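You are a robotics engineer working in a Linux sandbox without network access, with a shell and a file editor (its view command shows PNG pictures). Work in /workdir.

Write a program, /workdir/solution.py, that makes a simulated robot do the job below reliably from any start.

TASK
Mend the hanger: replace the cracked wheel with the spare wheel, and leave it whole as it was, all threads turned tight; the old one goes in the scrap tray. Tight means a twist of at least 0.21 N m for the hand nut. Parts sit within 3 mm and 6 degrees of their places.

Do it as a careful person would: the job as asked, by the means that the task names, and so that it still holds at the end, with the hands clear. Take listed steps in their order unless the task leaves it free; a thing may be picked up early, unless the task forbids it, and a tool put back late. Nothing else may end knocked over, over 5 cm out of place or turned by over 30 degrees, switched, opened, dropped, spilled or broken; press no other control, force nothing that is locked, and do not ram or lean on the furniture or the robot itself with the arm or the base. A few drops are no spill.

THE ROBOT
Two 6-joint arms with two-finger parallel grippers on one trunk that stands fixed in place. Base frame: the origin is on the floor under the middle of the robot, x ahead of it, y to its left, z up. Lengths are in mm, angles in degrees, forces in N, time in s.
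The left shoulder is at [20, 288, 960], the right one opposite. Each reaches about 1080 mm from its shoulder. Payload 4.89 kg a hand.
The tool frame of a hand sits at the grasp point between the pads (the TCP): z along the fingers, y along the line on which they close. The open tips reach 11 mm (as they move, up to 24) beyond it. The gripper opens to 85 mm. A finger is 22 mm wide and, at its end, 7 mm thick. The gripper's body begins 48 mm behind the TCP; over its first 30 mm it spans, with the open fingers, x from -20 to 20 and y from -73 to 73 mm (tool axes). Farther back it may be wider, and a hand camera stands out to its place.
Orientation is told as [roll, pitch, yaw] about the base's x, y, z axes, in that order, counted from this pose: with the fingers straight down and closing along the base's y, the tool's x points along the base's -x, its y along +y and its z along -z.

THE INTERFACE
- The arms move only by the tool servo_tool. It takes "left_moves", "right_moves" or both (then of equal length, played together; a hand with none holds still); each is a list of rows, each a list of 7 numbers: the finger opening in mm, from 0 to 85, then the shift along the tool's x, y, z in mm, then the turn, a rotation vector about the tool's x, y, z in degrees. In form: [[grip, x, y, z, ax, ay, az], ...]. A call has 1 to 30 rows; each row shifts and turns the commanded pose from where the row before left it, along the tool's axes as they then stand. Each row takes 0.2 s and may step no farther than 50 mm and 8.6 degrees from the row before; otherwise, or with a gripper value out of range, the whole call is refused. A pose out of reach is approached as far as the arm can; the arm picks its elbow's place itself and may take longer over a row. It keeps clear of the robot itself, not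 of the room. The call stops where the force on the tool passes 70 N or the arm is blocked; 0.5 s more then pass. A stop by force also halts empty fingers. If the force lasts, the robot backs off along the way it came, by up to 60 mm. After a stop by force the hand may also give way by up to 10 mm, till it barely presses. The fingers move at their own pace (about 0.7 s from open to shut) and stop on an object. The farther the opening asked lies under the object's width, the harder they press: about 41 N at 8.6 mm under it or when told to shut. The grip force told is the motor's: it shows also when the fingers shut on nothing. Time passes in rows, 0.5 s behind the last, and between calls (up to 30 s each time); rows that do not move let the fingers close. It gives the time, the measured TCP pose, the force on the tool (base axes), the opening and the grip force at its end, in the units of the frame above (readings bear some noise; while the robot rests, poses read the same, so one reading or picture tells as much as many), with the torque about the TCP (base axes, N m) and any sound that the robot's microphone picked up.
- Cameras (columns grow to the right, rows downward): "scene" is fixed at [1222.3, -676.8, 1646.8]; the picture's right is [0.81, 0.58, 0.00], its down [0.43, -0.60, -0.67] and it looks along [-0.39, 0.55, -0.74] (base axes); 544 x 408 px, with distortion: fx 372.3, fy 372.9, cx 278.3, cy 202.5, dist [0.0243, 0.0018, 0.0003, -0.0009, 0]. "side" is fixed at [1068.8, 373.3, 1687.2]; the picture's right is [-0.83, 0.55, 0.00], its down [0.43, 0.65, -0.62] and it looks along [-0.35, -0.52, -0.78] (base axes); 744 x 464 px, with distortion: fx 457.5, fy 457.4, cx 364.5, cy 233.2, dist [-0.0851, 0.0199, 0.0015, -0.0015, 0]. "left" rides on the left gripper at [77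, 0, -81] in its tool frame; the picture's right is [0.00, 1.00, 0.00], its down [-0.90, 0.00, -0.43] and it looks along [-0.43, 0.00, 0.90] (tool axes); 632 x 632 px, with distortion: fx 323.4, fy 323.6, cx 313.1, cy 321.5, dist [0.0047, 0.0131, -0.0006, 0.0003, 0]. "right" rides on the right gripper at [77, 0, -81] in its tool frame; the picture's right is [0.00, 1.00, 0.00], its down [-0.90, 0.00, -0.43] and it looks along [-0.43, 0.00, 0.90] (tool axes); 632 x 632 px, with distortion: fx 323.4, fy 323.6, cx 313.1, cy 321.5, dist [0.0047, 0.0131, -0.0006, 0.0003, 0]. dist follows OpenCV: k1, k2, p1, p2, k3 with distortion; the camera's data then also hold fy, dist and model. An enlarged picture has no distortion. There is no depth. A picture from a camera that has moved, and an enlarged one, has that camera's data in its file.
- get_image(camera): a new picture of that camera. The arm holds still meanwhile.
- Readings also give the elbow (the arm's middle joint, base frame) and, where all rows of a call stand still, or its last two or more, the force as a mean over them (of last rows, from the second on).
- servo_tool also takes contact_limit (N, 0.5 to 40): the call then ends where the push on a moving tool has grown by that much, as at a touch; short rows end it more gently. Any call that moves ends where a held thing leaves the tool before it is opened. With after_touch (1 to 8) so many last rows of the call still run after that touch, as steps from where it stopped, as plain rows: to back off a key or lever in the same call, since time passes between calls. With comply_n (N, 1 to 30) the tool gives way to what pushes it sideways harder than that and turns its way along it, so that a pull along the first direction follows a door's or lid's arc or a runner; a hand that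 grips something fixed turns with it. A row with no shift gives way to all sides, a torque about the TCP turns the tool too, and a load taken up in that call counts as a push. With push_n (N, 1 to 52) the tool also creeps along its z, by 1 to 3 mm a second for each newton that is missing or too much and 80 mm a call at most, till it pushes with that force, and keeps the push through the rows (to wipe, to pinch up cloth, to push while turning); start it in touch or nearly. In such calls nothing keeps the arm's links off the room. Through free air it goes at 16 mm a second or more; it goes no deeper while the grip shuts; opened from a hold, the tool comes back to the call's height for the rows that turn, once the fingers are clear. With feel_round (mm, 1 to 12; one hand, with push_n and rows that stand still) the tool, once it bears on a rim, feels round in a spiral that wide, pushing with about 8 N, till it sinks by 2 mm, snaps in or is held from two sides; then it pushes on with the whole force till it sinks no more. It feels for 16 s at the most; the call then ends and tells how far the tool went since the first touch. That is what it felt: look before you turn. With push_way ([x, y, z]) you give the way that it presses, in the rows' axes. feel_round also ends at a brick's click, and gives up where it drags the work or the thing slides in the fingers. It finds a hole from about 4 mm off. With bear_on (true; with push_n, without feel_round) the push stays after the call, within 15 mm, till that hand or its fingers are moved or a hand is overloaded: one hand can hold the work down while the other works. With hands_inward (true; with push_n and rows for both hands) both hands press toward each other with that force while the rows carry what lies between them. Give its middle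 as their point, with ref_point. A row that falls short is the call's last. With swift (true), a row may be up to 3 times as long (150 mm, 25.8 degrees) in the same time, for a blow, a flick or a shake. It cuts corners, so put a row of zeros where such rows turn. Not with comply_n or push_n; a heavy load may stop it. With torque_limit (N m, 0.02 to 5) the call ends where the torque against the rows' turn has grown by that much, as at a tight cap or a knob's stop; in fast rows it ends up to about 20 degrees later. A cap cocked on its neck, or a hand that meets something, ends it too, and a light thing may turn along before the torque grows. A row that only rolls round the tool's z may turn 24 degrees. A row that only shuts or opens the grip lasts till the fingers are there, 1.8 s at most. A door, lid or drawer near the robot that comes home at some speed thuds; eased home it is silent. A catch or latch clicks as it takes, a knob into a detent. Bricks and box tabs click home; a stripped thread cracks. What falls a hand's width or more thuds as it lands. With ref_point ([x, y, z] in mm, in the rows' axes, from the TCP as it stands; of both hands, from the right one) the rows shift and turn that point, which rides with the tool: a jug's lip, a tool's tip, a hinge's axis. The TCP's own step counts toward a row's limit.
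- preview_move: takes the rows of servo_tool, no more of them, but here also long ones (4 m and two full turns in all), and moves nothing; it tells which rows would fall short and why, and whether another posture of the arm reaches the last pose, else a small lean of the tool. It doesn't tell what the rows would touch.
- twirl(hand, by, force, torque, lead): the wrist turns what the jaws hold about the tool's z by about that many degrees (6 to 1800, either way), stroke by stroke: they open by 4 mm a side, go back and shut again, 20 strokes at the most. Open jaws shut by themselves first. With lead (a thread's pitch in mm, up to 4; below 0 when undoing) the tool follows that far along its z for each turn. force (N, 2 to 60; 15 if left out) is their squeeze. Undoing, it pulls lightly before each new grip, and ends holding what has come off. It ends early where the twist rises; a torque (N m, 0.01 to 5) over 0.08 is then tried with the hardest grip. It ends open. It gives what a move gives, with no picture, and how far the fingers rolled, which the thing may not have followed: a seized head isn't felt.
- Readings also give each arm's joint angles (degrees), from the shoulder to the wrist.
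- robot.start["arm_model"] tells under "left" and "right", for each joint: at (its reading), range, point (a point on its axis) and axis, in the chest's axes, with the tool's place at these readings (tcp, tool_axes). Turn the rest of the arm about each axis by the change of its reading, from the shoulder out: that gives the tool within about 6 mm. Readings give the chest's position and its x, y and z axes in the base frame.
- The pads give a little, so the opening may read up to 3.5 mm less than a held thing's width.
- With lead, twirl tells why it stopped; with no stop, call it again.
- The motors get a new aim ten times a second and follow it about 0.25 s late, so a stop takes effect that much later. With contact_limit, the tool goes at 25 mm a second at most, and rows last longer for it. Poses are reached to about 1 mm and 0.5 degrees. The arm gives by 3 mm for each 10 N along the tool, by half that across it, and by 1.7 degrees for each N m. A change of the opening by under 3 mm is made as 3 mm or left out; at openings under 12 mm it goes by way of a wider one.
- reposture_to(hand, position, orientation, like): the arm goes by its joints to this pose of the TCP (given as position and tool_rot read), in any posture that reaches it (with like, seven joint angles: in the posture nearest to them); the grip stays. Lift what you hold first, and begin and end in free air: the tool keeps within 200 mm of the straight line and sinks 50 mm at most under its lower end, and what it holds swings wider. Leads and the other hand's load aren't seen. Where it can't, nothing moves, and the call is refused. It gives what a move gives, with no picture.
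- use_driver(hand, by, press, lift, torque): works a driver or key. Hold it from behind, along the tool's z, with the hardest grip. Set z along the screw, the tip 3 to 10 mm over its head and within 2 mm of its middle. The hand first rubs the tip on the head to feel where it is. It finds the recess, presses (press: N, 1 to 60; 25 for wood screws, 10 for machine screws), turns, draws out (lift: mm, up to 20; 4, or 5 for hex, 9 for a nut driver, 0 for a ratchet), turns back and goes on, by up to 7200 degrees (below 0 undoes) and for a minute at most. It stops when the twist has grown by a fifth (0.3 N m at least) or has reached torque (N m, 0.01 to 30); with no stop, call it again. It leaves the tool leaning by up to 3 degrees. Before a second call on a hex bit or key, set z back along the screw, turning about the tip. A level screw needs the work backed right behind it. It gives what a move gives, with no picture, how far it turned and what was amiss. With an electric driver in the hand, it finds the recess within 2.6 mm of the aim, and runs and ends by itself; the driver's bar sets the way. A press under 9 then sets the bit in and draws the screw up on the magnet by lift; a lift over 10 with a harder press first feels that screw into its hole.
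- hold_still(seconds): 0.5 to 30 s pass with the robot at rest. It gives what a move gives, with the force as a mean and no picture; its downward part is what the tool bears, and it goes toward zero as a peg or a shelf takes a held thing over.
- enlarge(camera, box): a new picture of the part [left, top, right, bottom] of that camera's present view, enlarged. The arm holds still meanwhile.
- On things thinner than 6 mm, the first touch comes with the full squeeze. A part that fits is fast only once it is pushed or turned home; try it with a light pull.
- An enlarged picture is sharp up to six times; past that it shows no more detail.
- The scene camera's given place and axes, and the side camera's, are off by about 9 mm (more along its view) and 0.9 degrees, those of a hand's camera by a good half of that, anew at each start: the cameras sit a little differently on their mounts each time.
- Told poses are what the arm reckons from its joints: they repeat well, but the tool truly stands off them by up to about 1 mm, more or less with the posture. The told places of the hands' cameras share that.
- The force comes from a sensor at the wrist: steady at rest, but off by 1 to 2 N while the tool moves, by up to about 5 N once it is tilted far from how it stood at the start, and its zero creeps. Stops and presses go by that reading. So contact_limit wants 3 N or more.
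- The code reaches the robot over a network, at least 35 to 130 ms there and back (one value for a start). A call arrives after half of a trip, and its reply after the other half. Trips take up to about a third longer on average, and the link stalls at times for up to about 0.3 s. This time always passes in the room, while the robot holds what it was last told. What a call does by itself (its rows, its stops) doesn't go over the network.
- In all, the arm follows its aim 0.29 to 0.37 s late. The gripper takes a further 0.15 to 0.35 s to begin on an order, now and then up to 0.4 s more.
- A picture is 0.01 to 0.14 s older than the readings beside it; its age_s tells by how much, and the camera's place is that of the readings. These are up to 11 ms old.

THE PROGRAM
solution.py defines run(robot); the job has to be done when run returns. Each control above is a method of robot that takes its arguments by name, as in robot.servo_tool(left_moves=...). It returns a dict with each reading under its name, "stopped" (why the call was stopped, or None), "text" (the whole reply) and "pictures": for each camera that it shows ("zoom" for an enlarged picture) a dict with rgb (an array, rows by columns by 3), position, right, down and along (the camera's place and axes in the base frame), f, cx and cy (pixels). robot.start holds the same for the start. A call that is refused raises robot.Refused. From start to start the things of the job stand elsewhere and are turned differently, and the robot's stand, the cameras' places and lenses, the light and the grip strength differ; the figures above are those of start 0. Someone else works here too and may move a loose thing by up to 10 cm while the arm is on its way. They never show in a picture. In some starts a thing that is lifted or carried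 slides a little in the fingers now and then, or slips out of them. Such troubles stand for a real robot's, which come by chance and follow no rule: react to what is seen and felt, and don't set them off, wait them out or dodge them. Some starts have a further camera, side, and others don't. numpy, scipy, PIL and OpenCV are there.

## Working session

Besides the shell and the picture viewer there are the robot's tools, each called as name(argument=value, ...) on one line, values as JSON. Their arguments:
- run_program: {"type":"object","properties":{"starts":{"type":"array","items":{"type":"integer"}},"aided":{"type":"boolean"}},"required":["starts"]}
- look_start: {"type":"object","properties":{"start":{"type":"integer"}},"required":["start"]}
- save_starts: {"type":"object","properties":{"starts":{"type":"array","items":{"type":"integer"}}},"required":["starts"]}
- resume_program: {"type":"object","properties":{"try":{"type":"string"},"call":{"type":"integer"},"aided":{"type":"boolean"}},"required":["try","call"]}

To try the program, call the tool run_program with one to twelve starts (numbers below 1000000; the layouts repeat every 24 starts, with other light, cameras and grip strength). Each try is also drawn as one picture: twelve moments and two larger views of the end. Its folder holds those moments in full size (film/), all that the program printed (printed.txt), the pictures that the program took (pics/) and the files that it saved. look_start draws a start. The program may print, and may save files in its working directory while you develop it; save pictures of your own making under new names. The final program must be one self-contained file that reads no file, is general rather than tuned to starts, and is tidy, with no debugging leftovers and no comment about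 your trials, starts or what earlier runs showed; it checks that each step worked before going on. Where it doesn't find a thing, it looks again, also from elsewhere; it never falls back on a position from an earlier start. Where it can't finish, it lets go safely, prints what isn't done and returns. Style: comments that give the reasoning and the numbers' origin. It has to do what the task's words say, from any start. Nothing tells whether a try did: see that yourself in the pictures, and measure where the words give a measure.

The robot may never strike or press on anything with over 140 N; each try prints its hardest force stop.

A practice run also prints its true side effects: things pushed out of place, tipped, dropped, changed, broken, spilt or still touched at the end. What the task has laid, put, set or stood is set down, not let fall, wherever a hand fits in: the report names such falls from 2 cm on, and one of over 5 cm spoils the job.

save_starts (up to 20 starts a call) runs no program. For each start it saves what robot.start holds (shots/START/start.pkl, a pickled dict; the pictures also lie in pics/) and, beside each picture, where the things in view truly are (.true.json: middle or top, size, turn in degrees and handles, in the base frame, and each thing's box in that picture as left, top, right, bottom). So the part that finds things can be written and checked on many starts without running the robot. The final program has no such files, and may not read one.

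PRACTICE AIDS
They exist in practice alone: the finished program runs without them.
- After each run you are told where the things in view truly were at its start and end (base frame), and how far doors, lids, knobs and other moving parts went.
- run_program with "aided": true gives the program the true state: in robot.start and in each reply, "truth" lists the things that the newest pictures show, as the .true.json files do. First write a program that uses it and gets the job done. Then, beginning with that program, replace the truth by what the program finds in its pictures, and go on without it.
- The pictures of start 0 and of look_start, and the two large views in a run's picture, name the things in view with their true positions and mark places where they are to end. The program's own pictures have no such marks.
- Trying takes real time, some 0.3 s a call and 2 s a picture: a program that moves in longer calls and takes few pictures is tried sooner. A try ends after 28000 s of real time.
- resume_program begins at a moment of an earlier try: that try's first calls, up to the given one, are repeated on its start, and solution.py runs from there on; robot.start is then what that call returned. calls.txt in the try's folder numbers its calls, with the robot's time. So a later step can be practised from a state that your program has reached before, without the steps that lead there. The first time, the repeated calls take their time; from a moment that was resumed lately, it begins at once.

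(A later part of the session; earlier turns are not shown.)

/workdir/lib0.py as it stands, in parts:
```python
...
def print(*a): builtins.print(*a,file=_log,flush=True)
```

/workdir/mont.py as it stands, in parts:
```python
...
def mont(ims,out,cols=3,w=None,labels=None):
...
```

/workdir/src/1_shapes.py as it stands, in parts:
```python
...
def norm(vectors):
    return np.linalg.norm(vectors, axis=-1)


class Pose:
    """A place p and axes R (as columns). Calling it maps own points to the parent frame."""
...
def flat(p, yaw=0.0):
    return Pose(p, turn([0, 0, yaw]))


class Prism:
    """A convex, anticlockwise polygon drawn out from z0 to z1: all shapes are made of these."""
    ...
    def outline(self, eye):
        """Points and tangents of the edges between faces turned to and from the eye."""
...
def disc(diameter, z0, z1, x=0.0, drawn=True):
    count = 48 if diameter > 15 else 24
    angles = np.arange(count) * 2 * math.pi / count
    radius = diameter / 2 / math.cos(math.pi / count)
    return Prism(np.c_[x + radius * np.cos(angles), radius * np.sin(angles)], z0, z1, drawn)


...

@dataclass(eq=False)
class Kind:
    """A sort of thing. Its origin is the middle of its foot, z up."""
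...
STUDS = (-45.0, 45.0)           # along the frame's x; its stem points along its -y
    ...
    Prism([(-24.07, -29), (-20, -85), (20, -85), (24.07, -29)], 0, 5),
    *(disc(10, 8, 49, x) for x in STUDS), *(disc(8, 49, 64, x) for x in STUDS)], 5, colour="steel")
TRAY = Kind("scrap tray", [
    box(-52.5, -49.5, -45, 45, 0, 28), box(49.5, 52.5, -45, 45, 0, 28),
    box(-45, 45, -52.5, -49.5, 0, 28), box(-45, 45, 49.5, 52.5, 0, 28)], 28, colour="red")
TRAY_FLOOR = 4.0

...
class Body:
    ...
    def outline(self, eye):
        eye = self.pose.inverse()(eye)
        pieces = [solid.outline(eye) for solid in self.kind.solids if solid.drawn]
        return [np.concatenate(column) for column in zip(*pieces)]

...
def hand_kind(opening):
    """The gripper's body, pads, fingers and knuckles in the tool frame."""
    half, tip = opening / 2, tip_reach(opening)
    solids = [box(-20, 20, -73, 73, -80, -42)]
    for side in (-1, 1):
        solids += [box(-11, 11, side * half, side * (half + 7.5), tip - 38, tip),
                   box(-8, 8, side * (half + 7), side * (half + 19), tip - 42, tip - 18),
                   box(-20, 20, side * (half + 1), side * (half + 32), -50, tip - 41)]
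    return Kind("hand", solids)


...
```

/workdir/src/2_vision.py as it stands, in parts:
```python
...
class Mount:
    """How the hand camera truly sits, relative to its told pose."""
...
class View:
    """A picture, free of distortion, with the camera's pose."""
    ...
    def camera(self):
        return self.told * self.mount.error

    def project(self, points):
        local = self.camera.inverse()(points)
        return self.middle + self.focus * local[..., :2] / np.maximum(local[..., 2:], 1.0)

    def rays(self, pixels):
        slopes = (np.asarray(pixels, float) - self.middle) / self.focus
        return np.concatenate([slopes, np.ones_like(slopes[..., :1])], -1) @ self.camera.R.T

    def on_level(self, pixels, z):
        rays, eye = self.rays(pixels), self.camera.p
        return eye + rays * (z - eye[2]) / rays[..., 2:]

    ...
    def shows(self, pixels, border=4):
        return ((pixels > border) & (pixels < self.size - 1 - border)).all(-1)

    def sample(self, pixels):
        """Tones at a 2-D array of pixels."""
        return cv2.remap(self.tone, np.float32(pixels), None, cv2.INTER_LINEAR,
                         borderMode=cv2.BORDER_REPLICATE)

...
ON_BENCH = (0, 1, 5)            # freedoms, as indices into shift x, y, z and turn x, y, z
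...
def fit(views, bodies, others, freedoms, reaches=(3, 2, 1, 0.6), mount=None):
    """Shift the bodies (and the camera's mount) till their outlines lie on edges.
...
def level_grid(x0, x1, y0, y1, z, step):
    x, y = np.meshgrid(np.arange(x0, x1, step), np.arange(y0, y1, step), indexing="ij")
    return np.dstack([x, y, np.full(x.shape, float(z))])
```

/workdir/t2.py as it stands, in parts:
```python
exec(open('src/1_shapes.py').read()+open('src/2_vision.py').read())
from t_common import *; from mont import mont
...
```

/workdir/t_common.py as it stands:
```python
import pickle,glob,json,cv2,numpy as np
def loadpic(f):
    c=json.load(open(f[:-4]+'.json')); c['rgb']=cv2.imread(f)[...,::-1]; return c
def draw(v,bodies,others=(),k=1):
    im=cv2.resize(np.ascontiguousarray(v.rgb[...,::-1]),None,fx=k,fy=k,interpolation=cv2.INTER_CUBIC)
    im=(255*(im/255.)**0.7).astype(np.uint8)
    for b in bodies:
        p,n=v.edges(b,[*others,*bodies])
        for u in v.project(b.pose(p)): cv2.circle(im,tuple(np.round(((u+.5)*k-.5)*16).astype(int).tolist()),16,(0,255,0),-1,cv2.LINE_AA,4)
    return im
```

View /tmp/a.png

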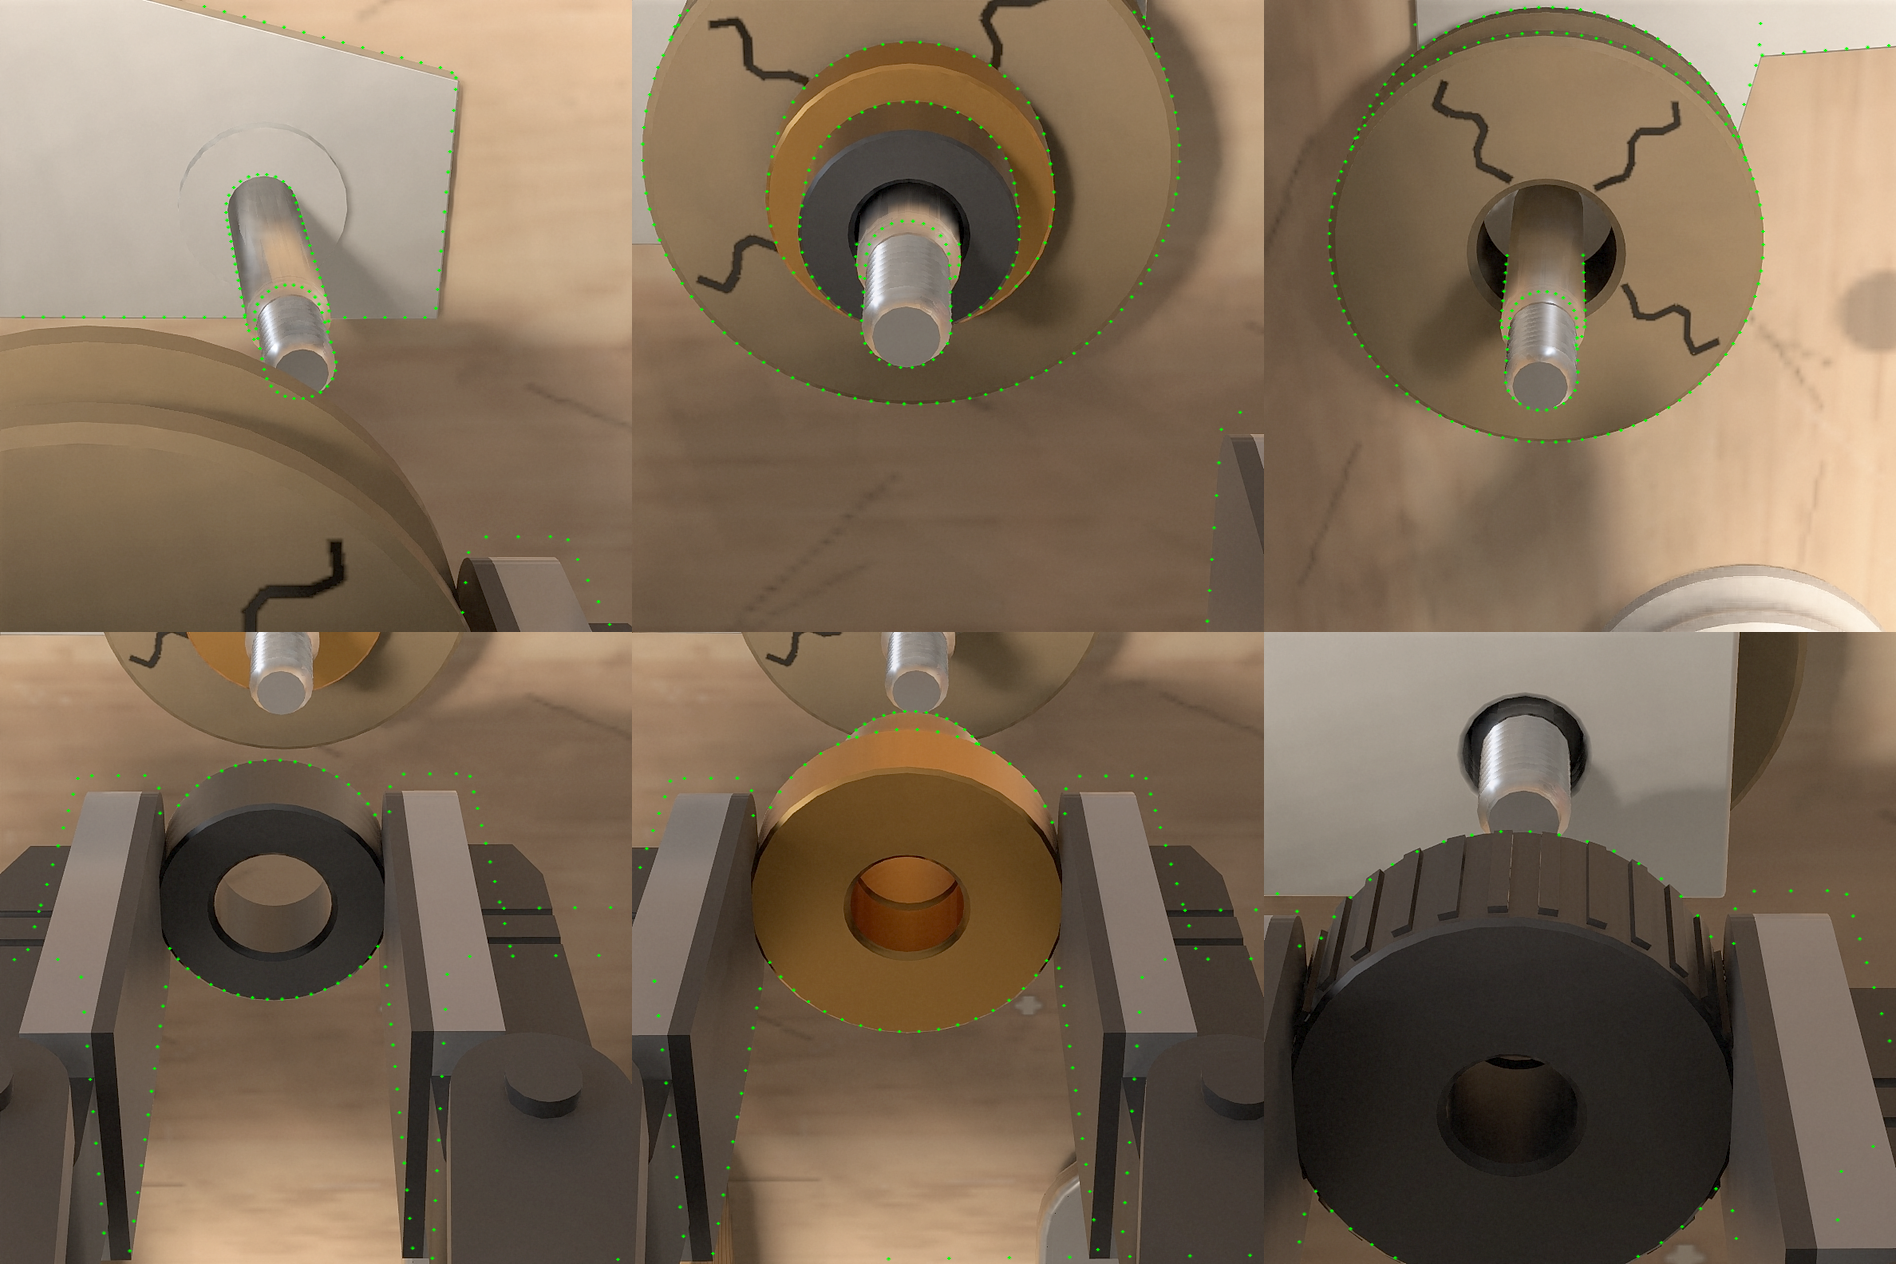

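```bash
cd /workdir; python3 - <<'E'
s=open('src/1_shapes.py').read()
s=s.replace("side * (half + 19), tip - 42, tip - 18)","side * (half + 14.5), tip - 42, tip - 8)")
s=s.replace('''        pieces = [solid.outline(eye) for solid in self.kind.solids if solid.drawn]
''','''        pieces = []
        for solid in self.kind.solids:
            points, tangents = solid.outline(eye)
            keep = np.full(len(points), solid.drawn)
            for other in self.kind.solids:
                if other is not solid:      # where two solids join there is no edge
                    keep &= other.gap(points) > 0.05
            pieces.append((points[keep], tangents[keep]))
''')
a=s.index('TRAY = Kind'); b=s.index('TRAY_FLOOR')
s=s[:a]+'''TRAY = Kind("scrap tray", [rounded_square(105, 9, 0, 28)], 28, 105, colour="red")
'''+s[b:]
s=s.replace('''@dataclass(eq=False)
class Kind''','''def rounded_square(width, radius, z0, z1):
    quarter = np.radians([0, 30, 60, 90])
    corner = (width / 2 - radius) * (1 + 1j) + radius * np.exp(1j * quarter)
    corners = np.concatenate([corner * 1j ** k for k in range(4)])
    return Prism(np.c_[corners.real, corners.imag], z0, z1)


@dataclass(eq=False)
class Kind''')
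s=s.replace("*(disc(10, 8, 49, x) for x in STUDS), *(disc(8, 49, 64, x)","*(disc(10, 9, 49.5, x) for x in STUDS), *(disc(8, 49.5, 63.7, x)")
open('src/1_shapes.py','w').write(s)
E
cat > t3.py <<'E'
exec(open('src/1_shapes.py').read()+open('src/2_vision.py').read())
from t_common import *; from mont import mont
import time
ims=[];ims2=[];ims3=[]
for f in sorted(glob.glob('runs/010*/data.pkl')):
    d,touch=pickle.load(open(f,'rb'))
    m=Mount(); A=[View(x[1],m,Body(hand_kind(x[3]),Pose(*x[2]))) for x in d]
    tr={t['name']:t for x in d for t in x[4] if 'centre' in t}
    T=tr['side plate']; z=touch[0][2]-23.9-51
    P=flat([*T['centre'][:2],z],T['yaw'])
    N=Body(Kind('n',[disc(30.2,56.6,67.4,x) for x in(-45,45)]),P)
    fit(A[4::2],[N],[],ON_BENCH,(10,8,6,4,3,2,1),m); P=N.pose
    def ring(v,c,r,a=np.arange(0,6.28,.3)): return np.median(v.sample(v.project(np.array(c)+np.c_[r*np.cos(a),r*np.sin(a),0*a])[None])[0],0)
    for v in (A[1],A[3],A[6]):
        w=ring(v,P([0,-30,0]),95); o=[w]
        for c,r in ((P([45,0,68]),10),(P([0,0,51]),10),(P([0,-58,5]),17),(P([-45,-20,26]),4),(P([45,-20,26]),4),(np.add(tr['spare wheel']['centre'],[0,0,9]),20),(tr['scrap tray']['centre'],30)): o.append(ring(v,c,r)-w)
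        print(f[14:16],' | '.join(' '.join('%4d'%(100*x) for x in t) for t in o))
    t0=time.time()
    full=[A[i] for i in (0,1,2,3,5,7)]
    sift=cv2.SIFT_create(contrastThreshold=0.02)
    F=[]
    for v in full[:4]:
        k,ds=sift.detectAndCompute(cv2.cvtColor(v.rgb,cv2.COLOR_RGB2GRAY),None); F.append((np.array([q.pt for q in k]),ds))
    pts=[]
    for i in range(4):
        for j in range(i):
            mm=[a for a,b in cv2.BFMatcher().knnMatch(F[i][1],F[j][1],2) if a.distance<.8*b.distance]
            r1=full[i].rays(F[i][0][[a.queryIdx for a in mm]]); r2=full[j].rays(F[j][0][[a.trainIdx for a in mm]])
            n=np.cross(r1,r2); b=full[j].camera.p-full[i].camera.p
            gap=np.abs(n@b)/norm(n); t=(np.cross(b,r2)*n).sum(1)/norm(n)**2
            pts.append((full[i].camera.p+r1*t[:,None])[(gap<1.5)&(t>100)])
    pts=np.concatenate(pts); t1=time.time()
    g=level_grid(500,1150,-600,350,z,2)
    o=cv2.remap(A[1].rgb[...,::-1].copy(),np.float32(A[1].project(g)),None,1)
    def plot(o,pts):
        o=o.copy()
        for p in pts[pts[:,2]>z+12]:
            cv2.circle(o,(int((p[1]+600)/2),int((p[0]-500)/2)),1,cv2.applyColorMap(np.uint8([[min(255,(p[2]-z)*.9)]]),cv2.COLORMAP_JET)[0,0].tolist(),-1)
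        return o
    ims.append(plot(o,pts))
    # sparse sweep
    pts=[]
    H=z+np.arange(-120,300,3.)
    pat=np.array([(a,b) for a in range(-4,5,2) for b in range(-4,5,2)])*1.3
    def nz(a): a=a-a.mean(-1,keepdims=True); return a/(norm(a)[...,None]+.02)
    for v in full[:3]:
        L=v.tone[...,0].copy()
        c=cv2.goodFeaturesToTrack(L[:370],500,0.002,7)[:,0]
        px=c[:,None]+pat; ref=nz(cv2.remap(L,np.float32(px),None,1))
        sc=[]
        for u in full[:4]:
            if u is v: continue
            Lu=u.tone[...,0].copy(); s=[]
            for h in H:
                q=u.project(v.on_level(px,h)); s.append((nz(cv2.remap(Lu,np.float32(q),None,1))*ref).sum(-1)*u.shows(q[:,12]))
            sc.append(s)
        sc=np.sort(sc,0)[-2:].mean(0); k=sc.argmax(0); ok=sc.max(0)>.72
        pts.append(v.on_level(c,H[k][:,None])[ok])
    ims2.append(plot(o,np.concatenate(pts))); print('   time',t1-t0,time.time()-t1)
mont(ims[:3]+ims2[:3]+ims[3:]+ims2[3:],'/tmp/a.png',3,600)
E
python3 t3.py
```

```text
25  473   20   22 |  -95  -11  -18 |   -3  -14  -17 |    4  -14  -16 |  -40    1    8 |    8  -11  -11 |   53  -14  -14 |  -68   85   -7
25  471   19   20 | -101  -12  -16 |    0  -14  -14 |   40  -14  -16 |  -26    0    9 |    9  -11   -9 |   67  -13  -12 |  -48   84   -6
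25  482   18   19 |  -89  -12  -14 |   23  -14  -15 |   72  -16  -18 |  -70  -11  -17 |   22  -12  -12 |   39   -1    0 |   39   -1    0
   time 0.7288520336151123 2.7506794929504395
27  499   19   25 |  -87  -11  -19 |    3  -15  -17 |    4  -14  -17 |  -48    1    7 |   34  -13  -14 |   50  -14  -16 |  -62   80   -9
27  501   20   24 | -102  -15  -18 |   -3  -16  -15 |   13  -16  -17 |  -65   -1    7 |   12  -14  -13 |   47  -15  -14 | -104   70   -6
27  500   20   22 |  -80  -15  -16 |   -4  -16  -14 |   48  -17  -17 | -115  -13  -14 |   29  -17  -16 |  -98   -8   -6 |  -21    0    4
   time 0.8211839199066162 2.660228967666626
30  516   16   17 |  -95  -11  -16 |   -5  -14  -14 |   10  -14  -15 |  -34    1   10 |   28  -12  -11 |   24  -10   -7 |  -64   76   -7
30  510   16   16 |  -98  -13  -16 |   -1  -14  -13 |   24  -14  -13 |  -38    0    9 |   27  -14  -12 |   -9  -11   -7 |  -63   76   -7
30  504   15   15 |  -64  -14  -16 |   10  -13  -12 |   44  -13  -14 | -104  -12  -15 |   33  -14  -15 |  -21   -9   -5 |  -46   72   -9
   time 0.7298340797424316 2.0838098526000977
35  493   20   23 | -102  -11  -18 |   -9  -15  -17 |    1  -15  -17 |  -49    2    8 |   26  -12  -14 |   -9  -13  -11 |  -69   81   -8
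35  466   21   22 | -106  -14  -18 |  -16  -16  -14 |   23  -16  -16 |  -62   -1    7 |   21  -13  -12 |   54  -14  -12 |  -78   76   -6
35  474   20   21 | -115  -14  -15 |    6  -16  -15 |   65  -17  -17 |  -81  -13  -16 |   22  -16  -16 |   -3    2    0 |   -3    2    0
   time 0.6827120780944824 2.3927371501922607
36  486   25   34 |  -98  -13  -20 |   -4  -15  -17 |    9  -15  -17 |  -42    1    7 |   32  -13  -14 |   32  -14  -15 |  -77   75  -10
36  465   25   34 |  -91  -13  -20 |    8  -14  -17 |   33  -15  -17 |  -36    0    5 |   32  -12  -13 |   62  -14  -15 |  -49   72  -10
36  464   24   32 | -107  -14  -16 |  -13  -14  -14 |   69  -14  -16 |  -65  -12  -17 |   15  -13  -14 |   21   -1    1 |   21    0    0
   time 0.700026273727417 2.248037576675415
45  503   21   26 |  -79  -13  -19 |   10  -16  -17 |   19  -16  -17 |  -66    0    6 |   25  -13  -13 |   15  -14  -13 | -109   68   -7
45  500   20   26 |  -92  -13  -18 |   -4  -14  -15 |   13  -15  -17 |  -97    0    8 |   13  -12  -13 |   19  -13  -13 |  -63   78   -8
45  485   20   25 |  -67  -13  -17 |  -20  -16  -13 |   58  -15  -17 | -100    0   10 |   31  -13  -13 |    3    0    2 |    3    0    2
   time 0.5757060050964355 2.486759662628174
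```

View /tmp/a.png

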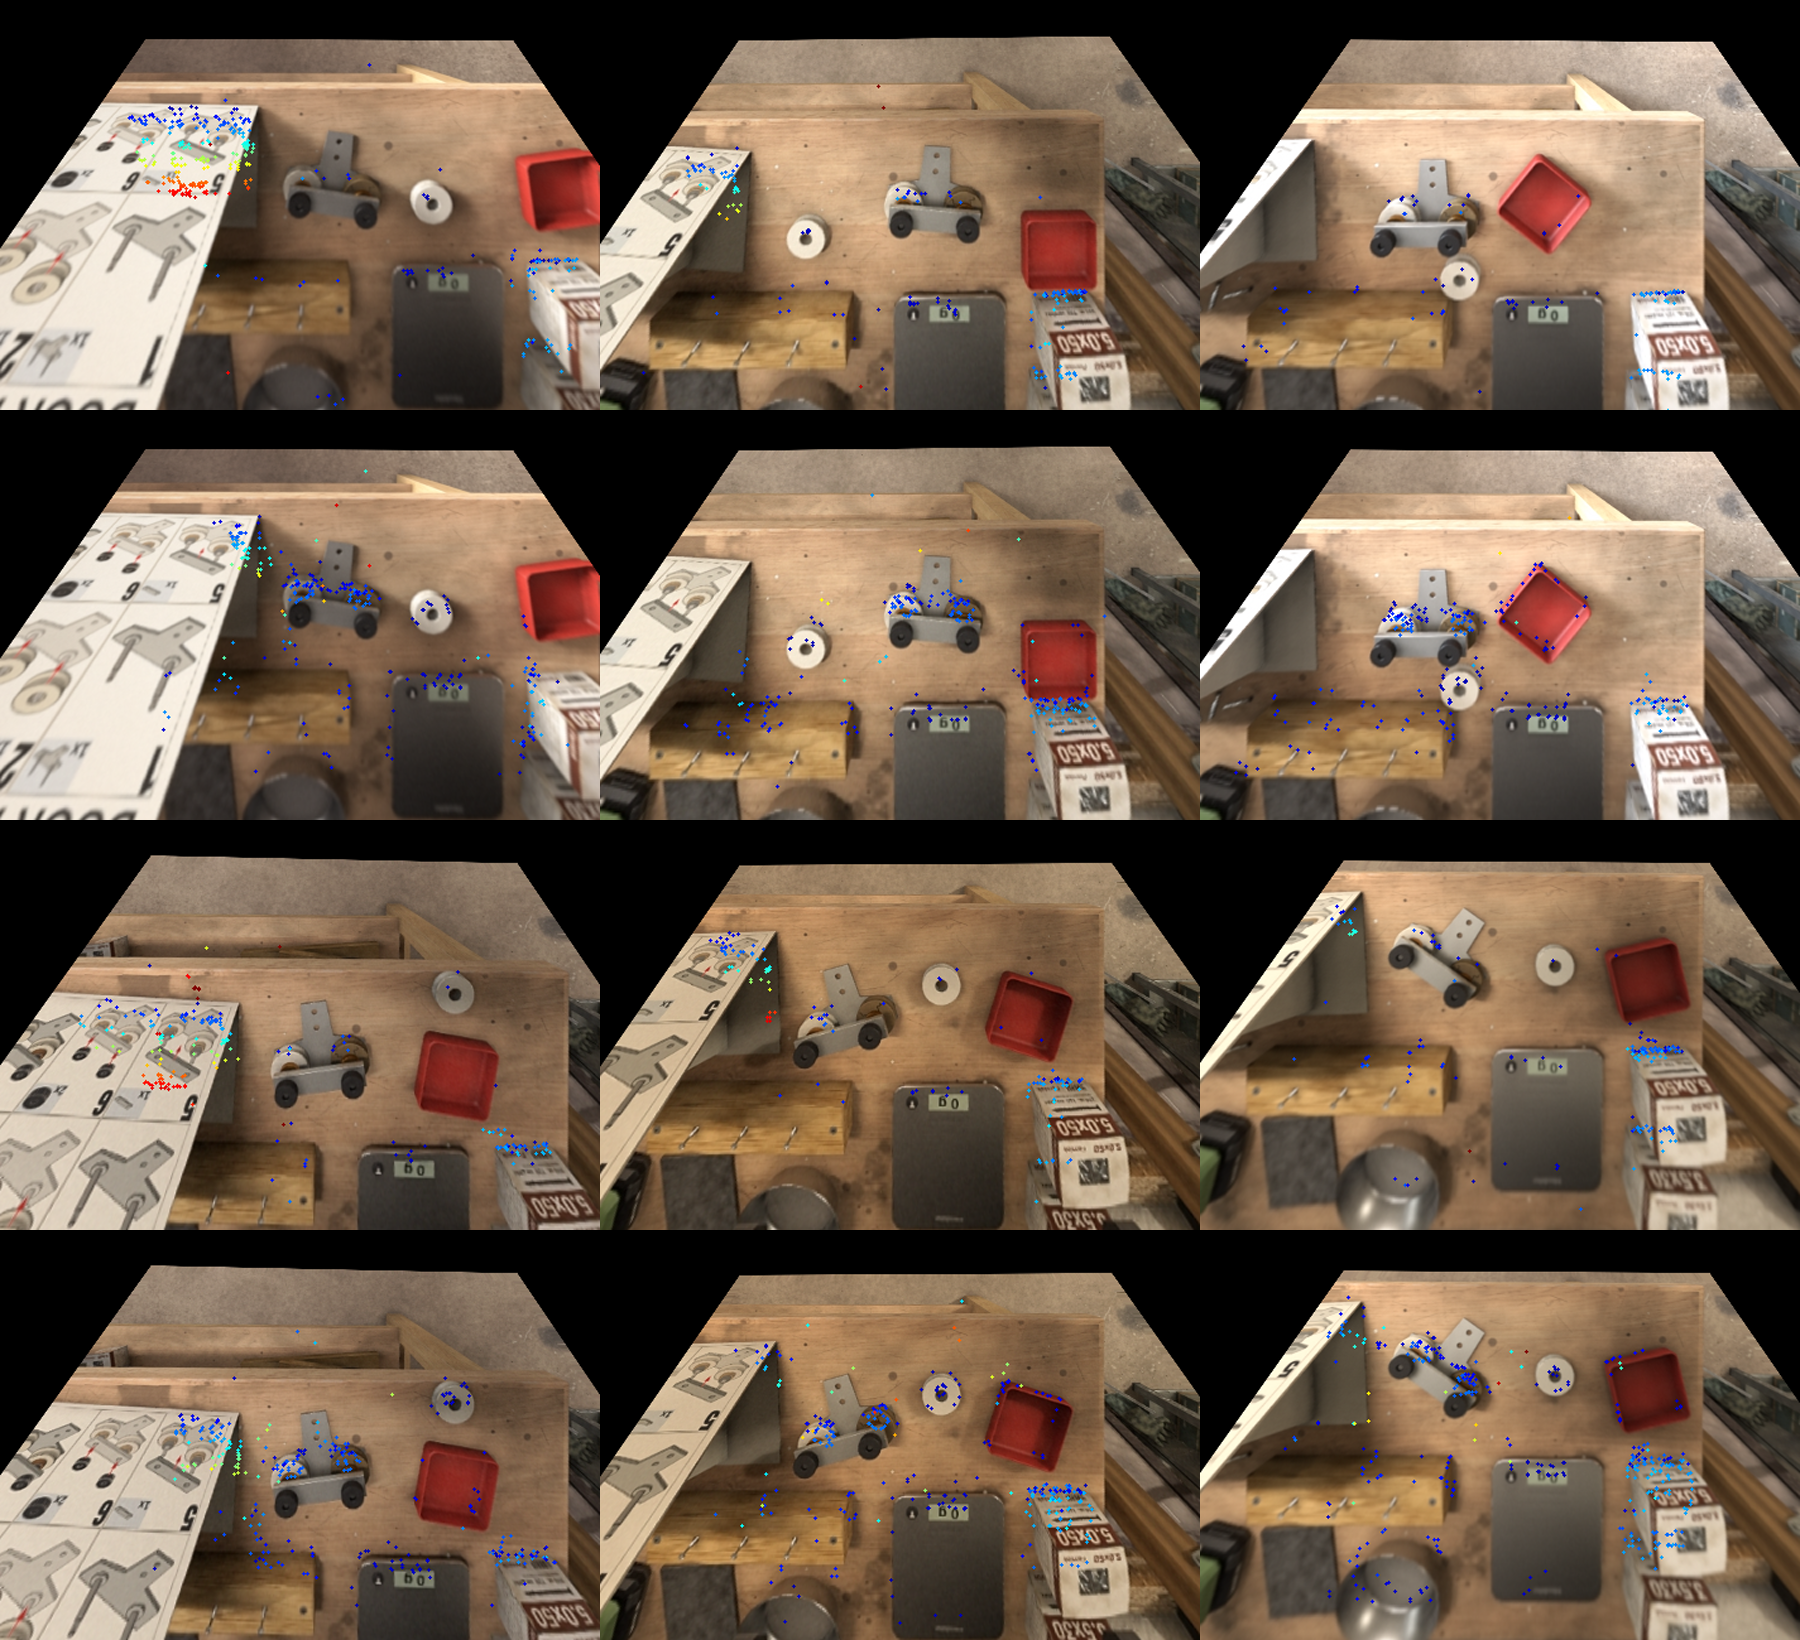

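```bash
cd /workdir && ls && cat src/1_shapes.py
```

```text
lib0.py
mont.py
pics
runs
shots
solution.py
src
start0
t1.py
t2.py
t3.py
t_common.py
truth.py
import math
from dataclasses import dataclass, field

import cv2
import numpy as np
from scipy import ndimage
from scipy.spatial import cKDTree
from scipy.spatial.transform import Rotation

UP = np.array([0.0, 0.0, 1.0])


# ---------------------------------------------------------------- geometry

def turn(vector):
    """Rotation matrix of a rotation vector in degrees."""
    return Rotation.from_rotvec(np.array(vector, float), degrees=True).as_matrix()


def bearing(vector):
    return math.degrees(math.atan2(vector[1], vector[0]))


def wrap(angle, period=360.0):
    return (angle + period / 2) % period - period / 2


def norm(vectors):
    return np.linalg.norm(vectors, axis=-1)


class Pose:
    """A place p and axes R (as columns). Calling it maps own points to the parent frame."""

    def __init__(self, p=(0, 0, 0), R=None):
        self.p = np.array(p, float)
        self.R = np.eye(3) if R is None else R

    def __call__(self, points):
        return np.asarray(points, float) @ self.R.T + self.p

    def __mul__(self, other):
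        return Pose(self(other.p), self.R @ other.R)

    def inverse(self):
        return Pose(-self.p @ self.R, self.R.T)

    def moved(self, shift):
        return Pose(self.p + shift, self.R)

    def at_height(self, z):
        return Pose([self.p[0], self.p[1], z], self.R)

    @property
    def yaw(self):
        return bearing(self.R[:, 0])

    @property
    def tilt(self):
        return math.degrees(math.acos(np.clip(self.R[2, 2], -1, 1)))


def flat(p, yaw=0.0):
    return Pose(p, turn([0, 0, yaw]))


class Prism:
    """A convex, anticlockwise polygon drawn out from z0 to z1: all shapes are made of these."""

    def __init__(self, corners, z0, z1, drawn=True):
        self.corners, self.z0, self.z1, self.drawn = np.array(corners, float), z0, z1, drawn
        sides = np.roll(self.corners, -1, 0) - self.corners
        self.along = sides / norm(sides)[:, None]
        self.normals = np.c_[self.along[:, 1], -self.along[:, 0]]
        self.offsets = (self.normals * self.corners).sum(1)
        counts = np.ceil(norm(sides) / 3).astype(int)
        self.rim_side = np.repeat(np.arange(len(sides)), counts)
        share = np.concatenate([(np.arange(n) + 0.5) / n for n in counts])
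        self.rim = self.corners[self.rim_side] + share[:, None] * sides[self.rim_side]
        self.planes = np.r_[np.c_[self.normals, np.zeros(len(sides))], [UP, -UP]]
        self.levels = np.r_[self.offsets, z1, -z0]

    def outline(self, eye):
        """Points and tangents of the edges between faces turned to and from the eye."""
        facing = self.normals @ eye[:2] > self.offsets
        points, tangents = [], []
        for z, cap_seen in ((self.z1, eye[2] > self.z1), (self.z0, eye[2] < self.z0)):
            keep = facing[self.rim_side] != cap_seen
            points.append(np.c_[self.rim[keep], np.full(keep.sum(), z)])
            tangents.append(np.c_[self.along[self.rim_side[keep]], np.zeros(keep.sum())])
        heights = np.arange(self.z0 + 1.5, self.z1, 3.0)
        for corner in self.corners[facing != np.roll(facing, 1)]:
            points.append(np.c_[np.tile(corner, (len(heights), 1)), heights])
            tangents.append(np.tile(UP, (len(heights), 1)))
        return np.concatenate(points), np.concatenate(tangents)

    def hides(self, points, eye, grow):
        """Which sight lines from the points to the eye pass through the grown prism."""
        outside = points @ self.planes.T - self.levels - grow
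        rate = (eye - points) @ self.planes.T + 1e-9
        crossing = -outside / rate
        enters = np.where(rate < 0, crossing, 0).max(1).clip(0, None)
        leaves = np.where(rate > 0, crossing, 1).min(1)
        return enters < leaves

    def gap(self, points):
        """How far points lie outside (exact before a face, a little short at a corner)."""
        return (points @ self.planes.T - self.levels).max(1)


def disc(diameter, z0, z1, x=0.0, drawn=True):
    count = 48 if diameter > 15 else 24
    angles = np.arange(count) * 2 * math.pi / count
    radius = diameter / 2 / math.cos(math.pi / count)
    return Prism(np.c_[x + radius * np.cos(angles), radius * np.sin(angles)], z0, z1, drawn)


def box(x0, x1, y0, y1, z0, z1):
    y0, y1 = sorted((y0, y1))
    return Prism([(x0, y0), (x1, y0), (x1, y1), (x0, y1)], z0, z1)


def rounded_square(width, radius, z0, z1):
    quarter = np.radians([0, 30, 60, 90])
    corner = (width / 2 - radius) * (1 + 1j) + radius * np.exp(1j * quarter)
    corners = np.concatenate([corner * 1j ** k for k in range(4)])
    return Prism(np.c_[corners.real, corners.imag], z0, z1)


@dataclass(eq=False)
class Kind:
    """A sort of thing. Its origin is the middle of its foot, z up."""
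    name: str
    solids: list
    height: float = 0.0
    width: float = 0.0          # between the pads
    band: tuple = (0.0, 0.0)    # heights between which the pads can bear on it
    seat: float = 0.0           # height of its foot over the bench when it is mounted
    bore: float = 0.0           # diameter of its hole at the top, chamfer included
    colour: str = ""


# Sizes in mm, measured on the parts. The discs end where their chamfers begin, because
# that is where their outlines lie when seen from above.
STUDS = (-45.0, 45.0)           # along the frame's x; its stem points along its -y
STUD_TOP = 65.0
PITCH = 1.25                    # M8
WHEEL_SOLIDS = [disc(58, 0.5, 3), disc(46, 3, 15, drawn=False), disc(58, 15, 17.5)]
WHEEL = Kind("wheel", WHEEL_SOLIDS, 18, 58, (0, 18), 8, 21, "white")
CRACKED = Kind("cracked wheel", WHEEL_SOLIDS, 18, 58, (0, 18), 8, 21, "brown")
BUSH = Kind("bush", [disc(18, 1, 18.5), disc(30, 18.5, 25.5)], 26, 30, (18, 26), 8, 12, "bronze")
COLLAR = Kind("collar", [disc(22, 0.5, 8.5)], 9, 22, (0, 9), 34, 12, "black")
PLATE = Kind("side plate", [box(-64, 64, -15, 15, 0.3, 7.7)], 8, 30, (0, 8), 43, 12, "steel")
NUT = Kind("hand nut", [disc(16, 0, 5.6), disc(30.2, 5.6, 16.4)], 17, 30, (5, 17), 51, 10, "black")
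FRAME = Kind("hanger frame", [
    Prism([(-72, 18), (-72, -18), (-24, -30), (24, -30), (72, -18), (72, 18)], 0, 5),
    Prism([(-24.07, -29), (-20, -85), (20, -85), (24.07, -29)], 0, 5),
    *(disc(10, 9, 49.5, x) for x in STUDS), *(disc(8, 49.5, 63.7, x) for x in STUDS)], 5, colour="steel")
TRAY = Kind("scrap tray", [rounded_square(105, 9, 0, 28)], 28, 105, colour="red")
TRAY_FLOOR = 4.0


@dataclass(eq=False)
class Body:
    kind: Kind
    pose: Pose

    def outline(self, eye):
        eye = self.pose.inverse()(eye)
        pieces = []
        for solid in self.kind.solids:
            points, tangents = solid.outline(eye)
            keep = np.full(len(points), solid.drawn)
            for other in self.kind.solids:
                if other is not solid:      # where two solids join there is no edge
                    keep &= other.gap(points) > 0.05
            pieces.append((points[keep], tangents[keep]))
        return [np.concatenate(column) for column in zip(*pieces)]

    def hides(self, points, eye, grow):
        inward = self.pose.inverse()
        points, eye = inward(points), inward(eye)
        return np.any([solid.hides(points, eye, grow) for solid in self.kind.solids], 0)

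    def gap(self, points):
        points = self.pose.inverse()(points)
        return np.min([solid.gap(points) for solid in self.kind.solids], 0)

    def rims(self):
        """Points round the upper edges: what a hand coming from above could meet."""
        return self.pose(np.concatenate([np.c_[solid.rim[::2], np.full(len(solid.rim[::2]), solid.z1)]
                                         for solid in self.kind.solids]))

    @property
    def middle(self):
        return self.pose([0, 0, self.kind.height / 2])


def tip_reach(opening):
    """How far the finger tips stand beyond the TCP: they swing forward as they close."""
    return float(np.interp(opening, [0, 22, 30, 40, 58, 70, 85],
                           [23.8, 23.8, 23.2, 22.1, 19.1, 15.9, 10.8]))


def hand_kind(opening):
    """The gripper's body, pads, fingers and knuckles in the tool frame."""
    half, tip = opening / 2, tip_reach(opening)
    solids = [box(-20, 20, -73, 73, -80, -42)]
    for side in (-1, 1):
        solids += [box(-11, 11, side * half, side * (half + 7.5), tip - 38, tip),
                   box(-8, 8, side * (half + 7), side * (half + 14.5), tip - 42, tip - 8),
                   box(-20, 20, side * (half + 1), side * (half + 32), -50, tip - 41)]
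    return Kind("hand", solids)


WRIST = Kind("wrist and camera", [disc(84, -290, -78), box(40, 102, -22, 22, -125, -74)])
```

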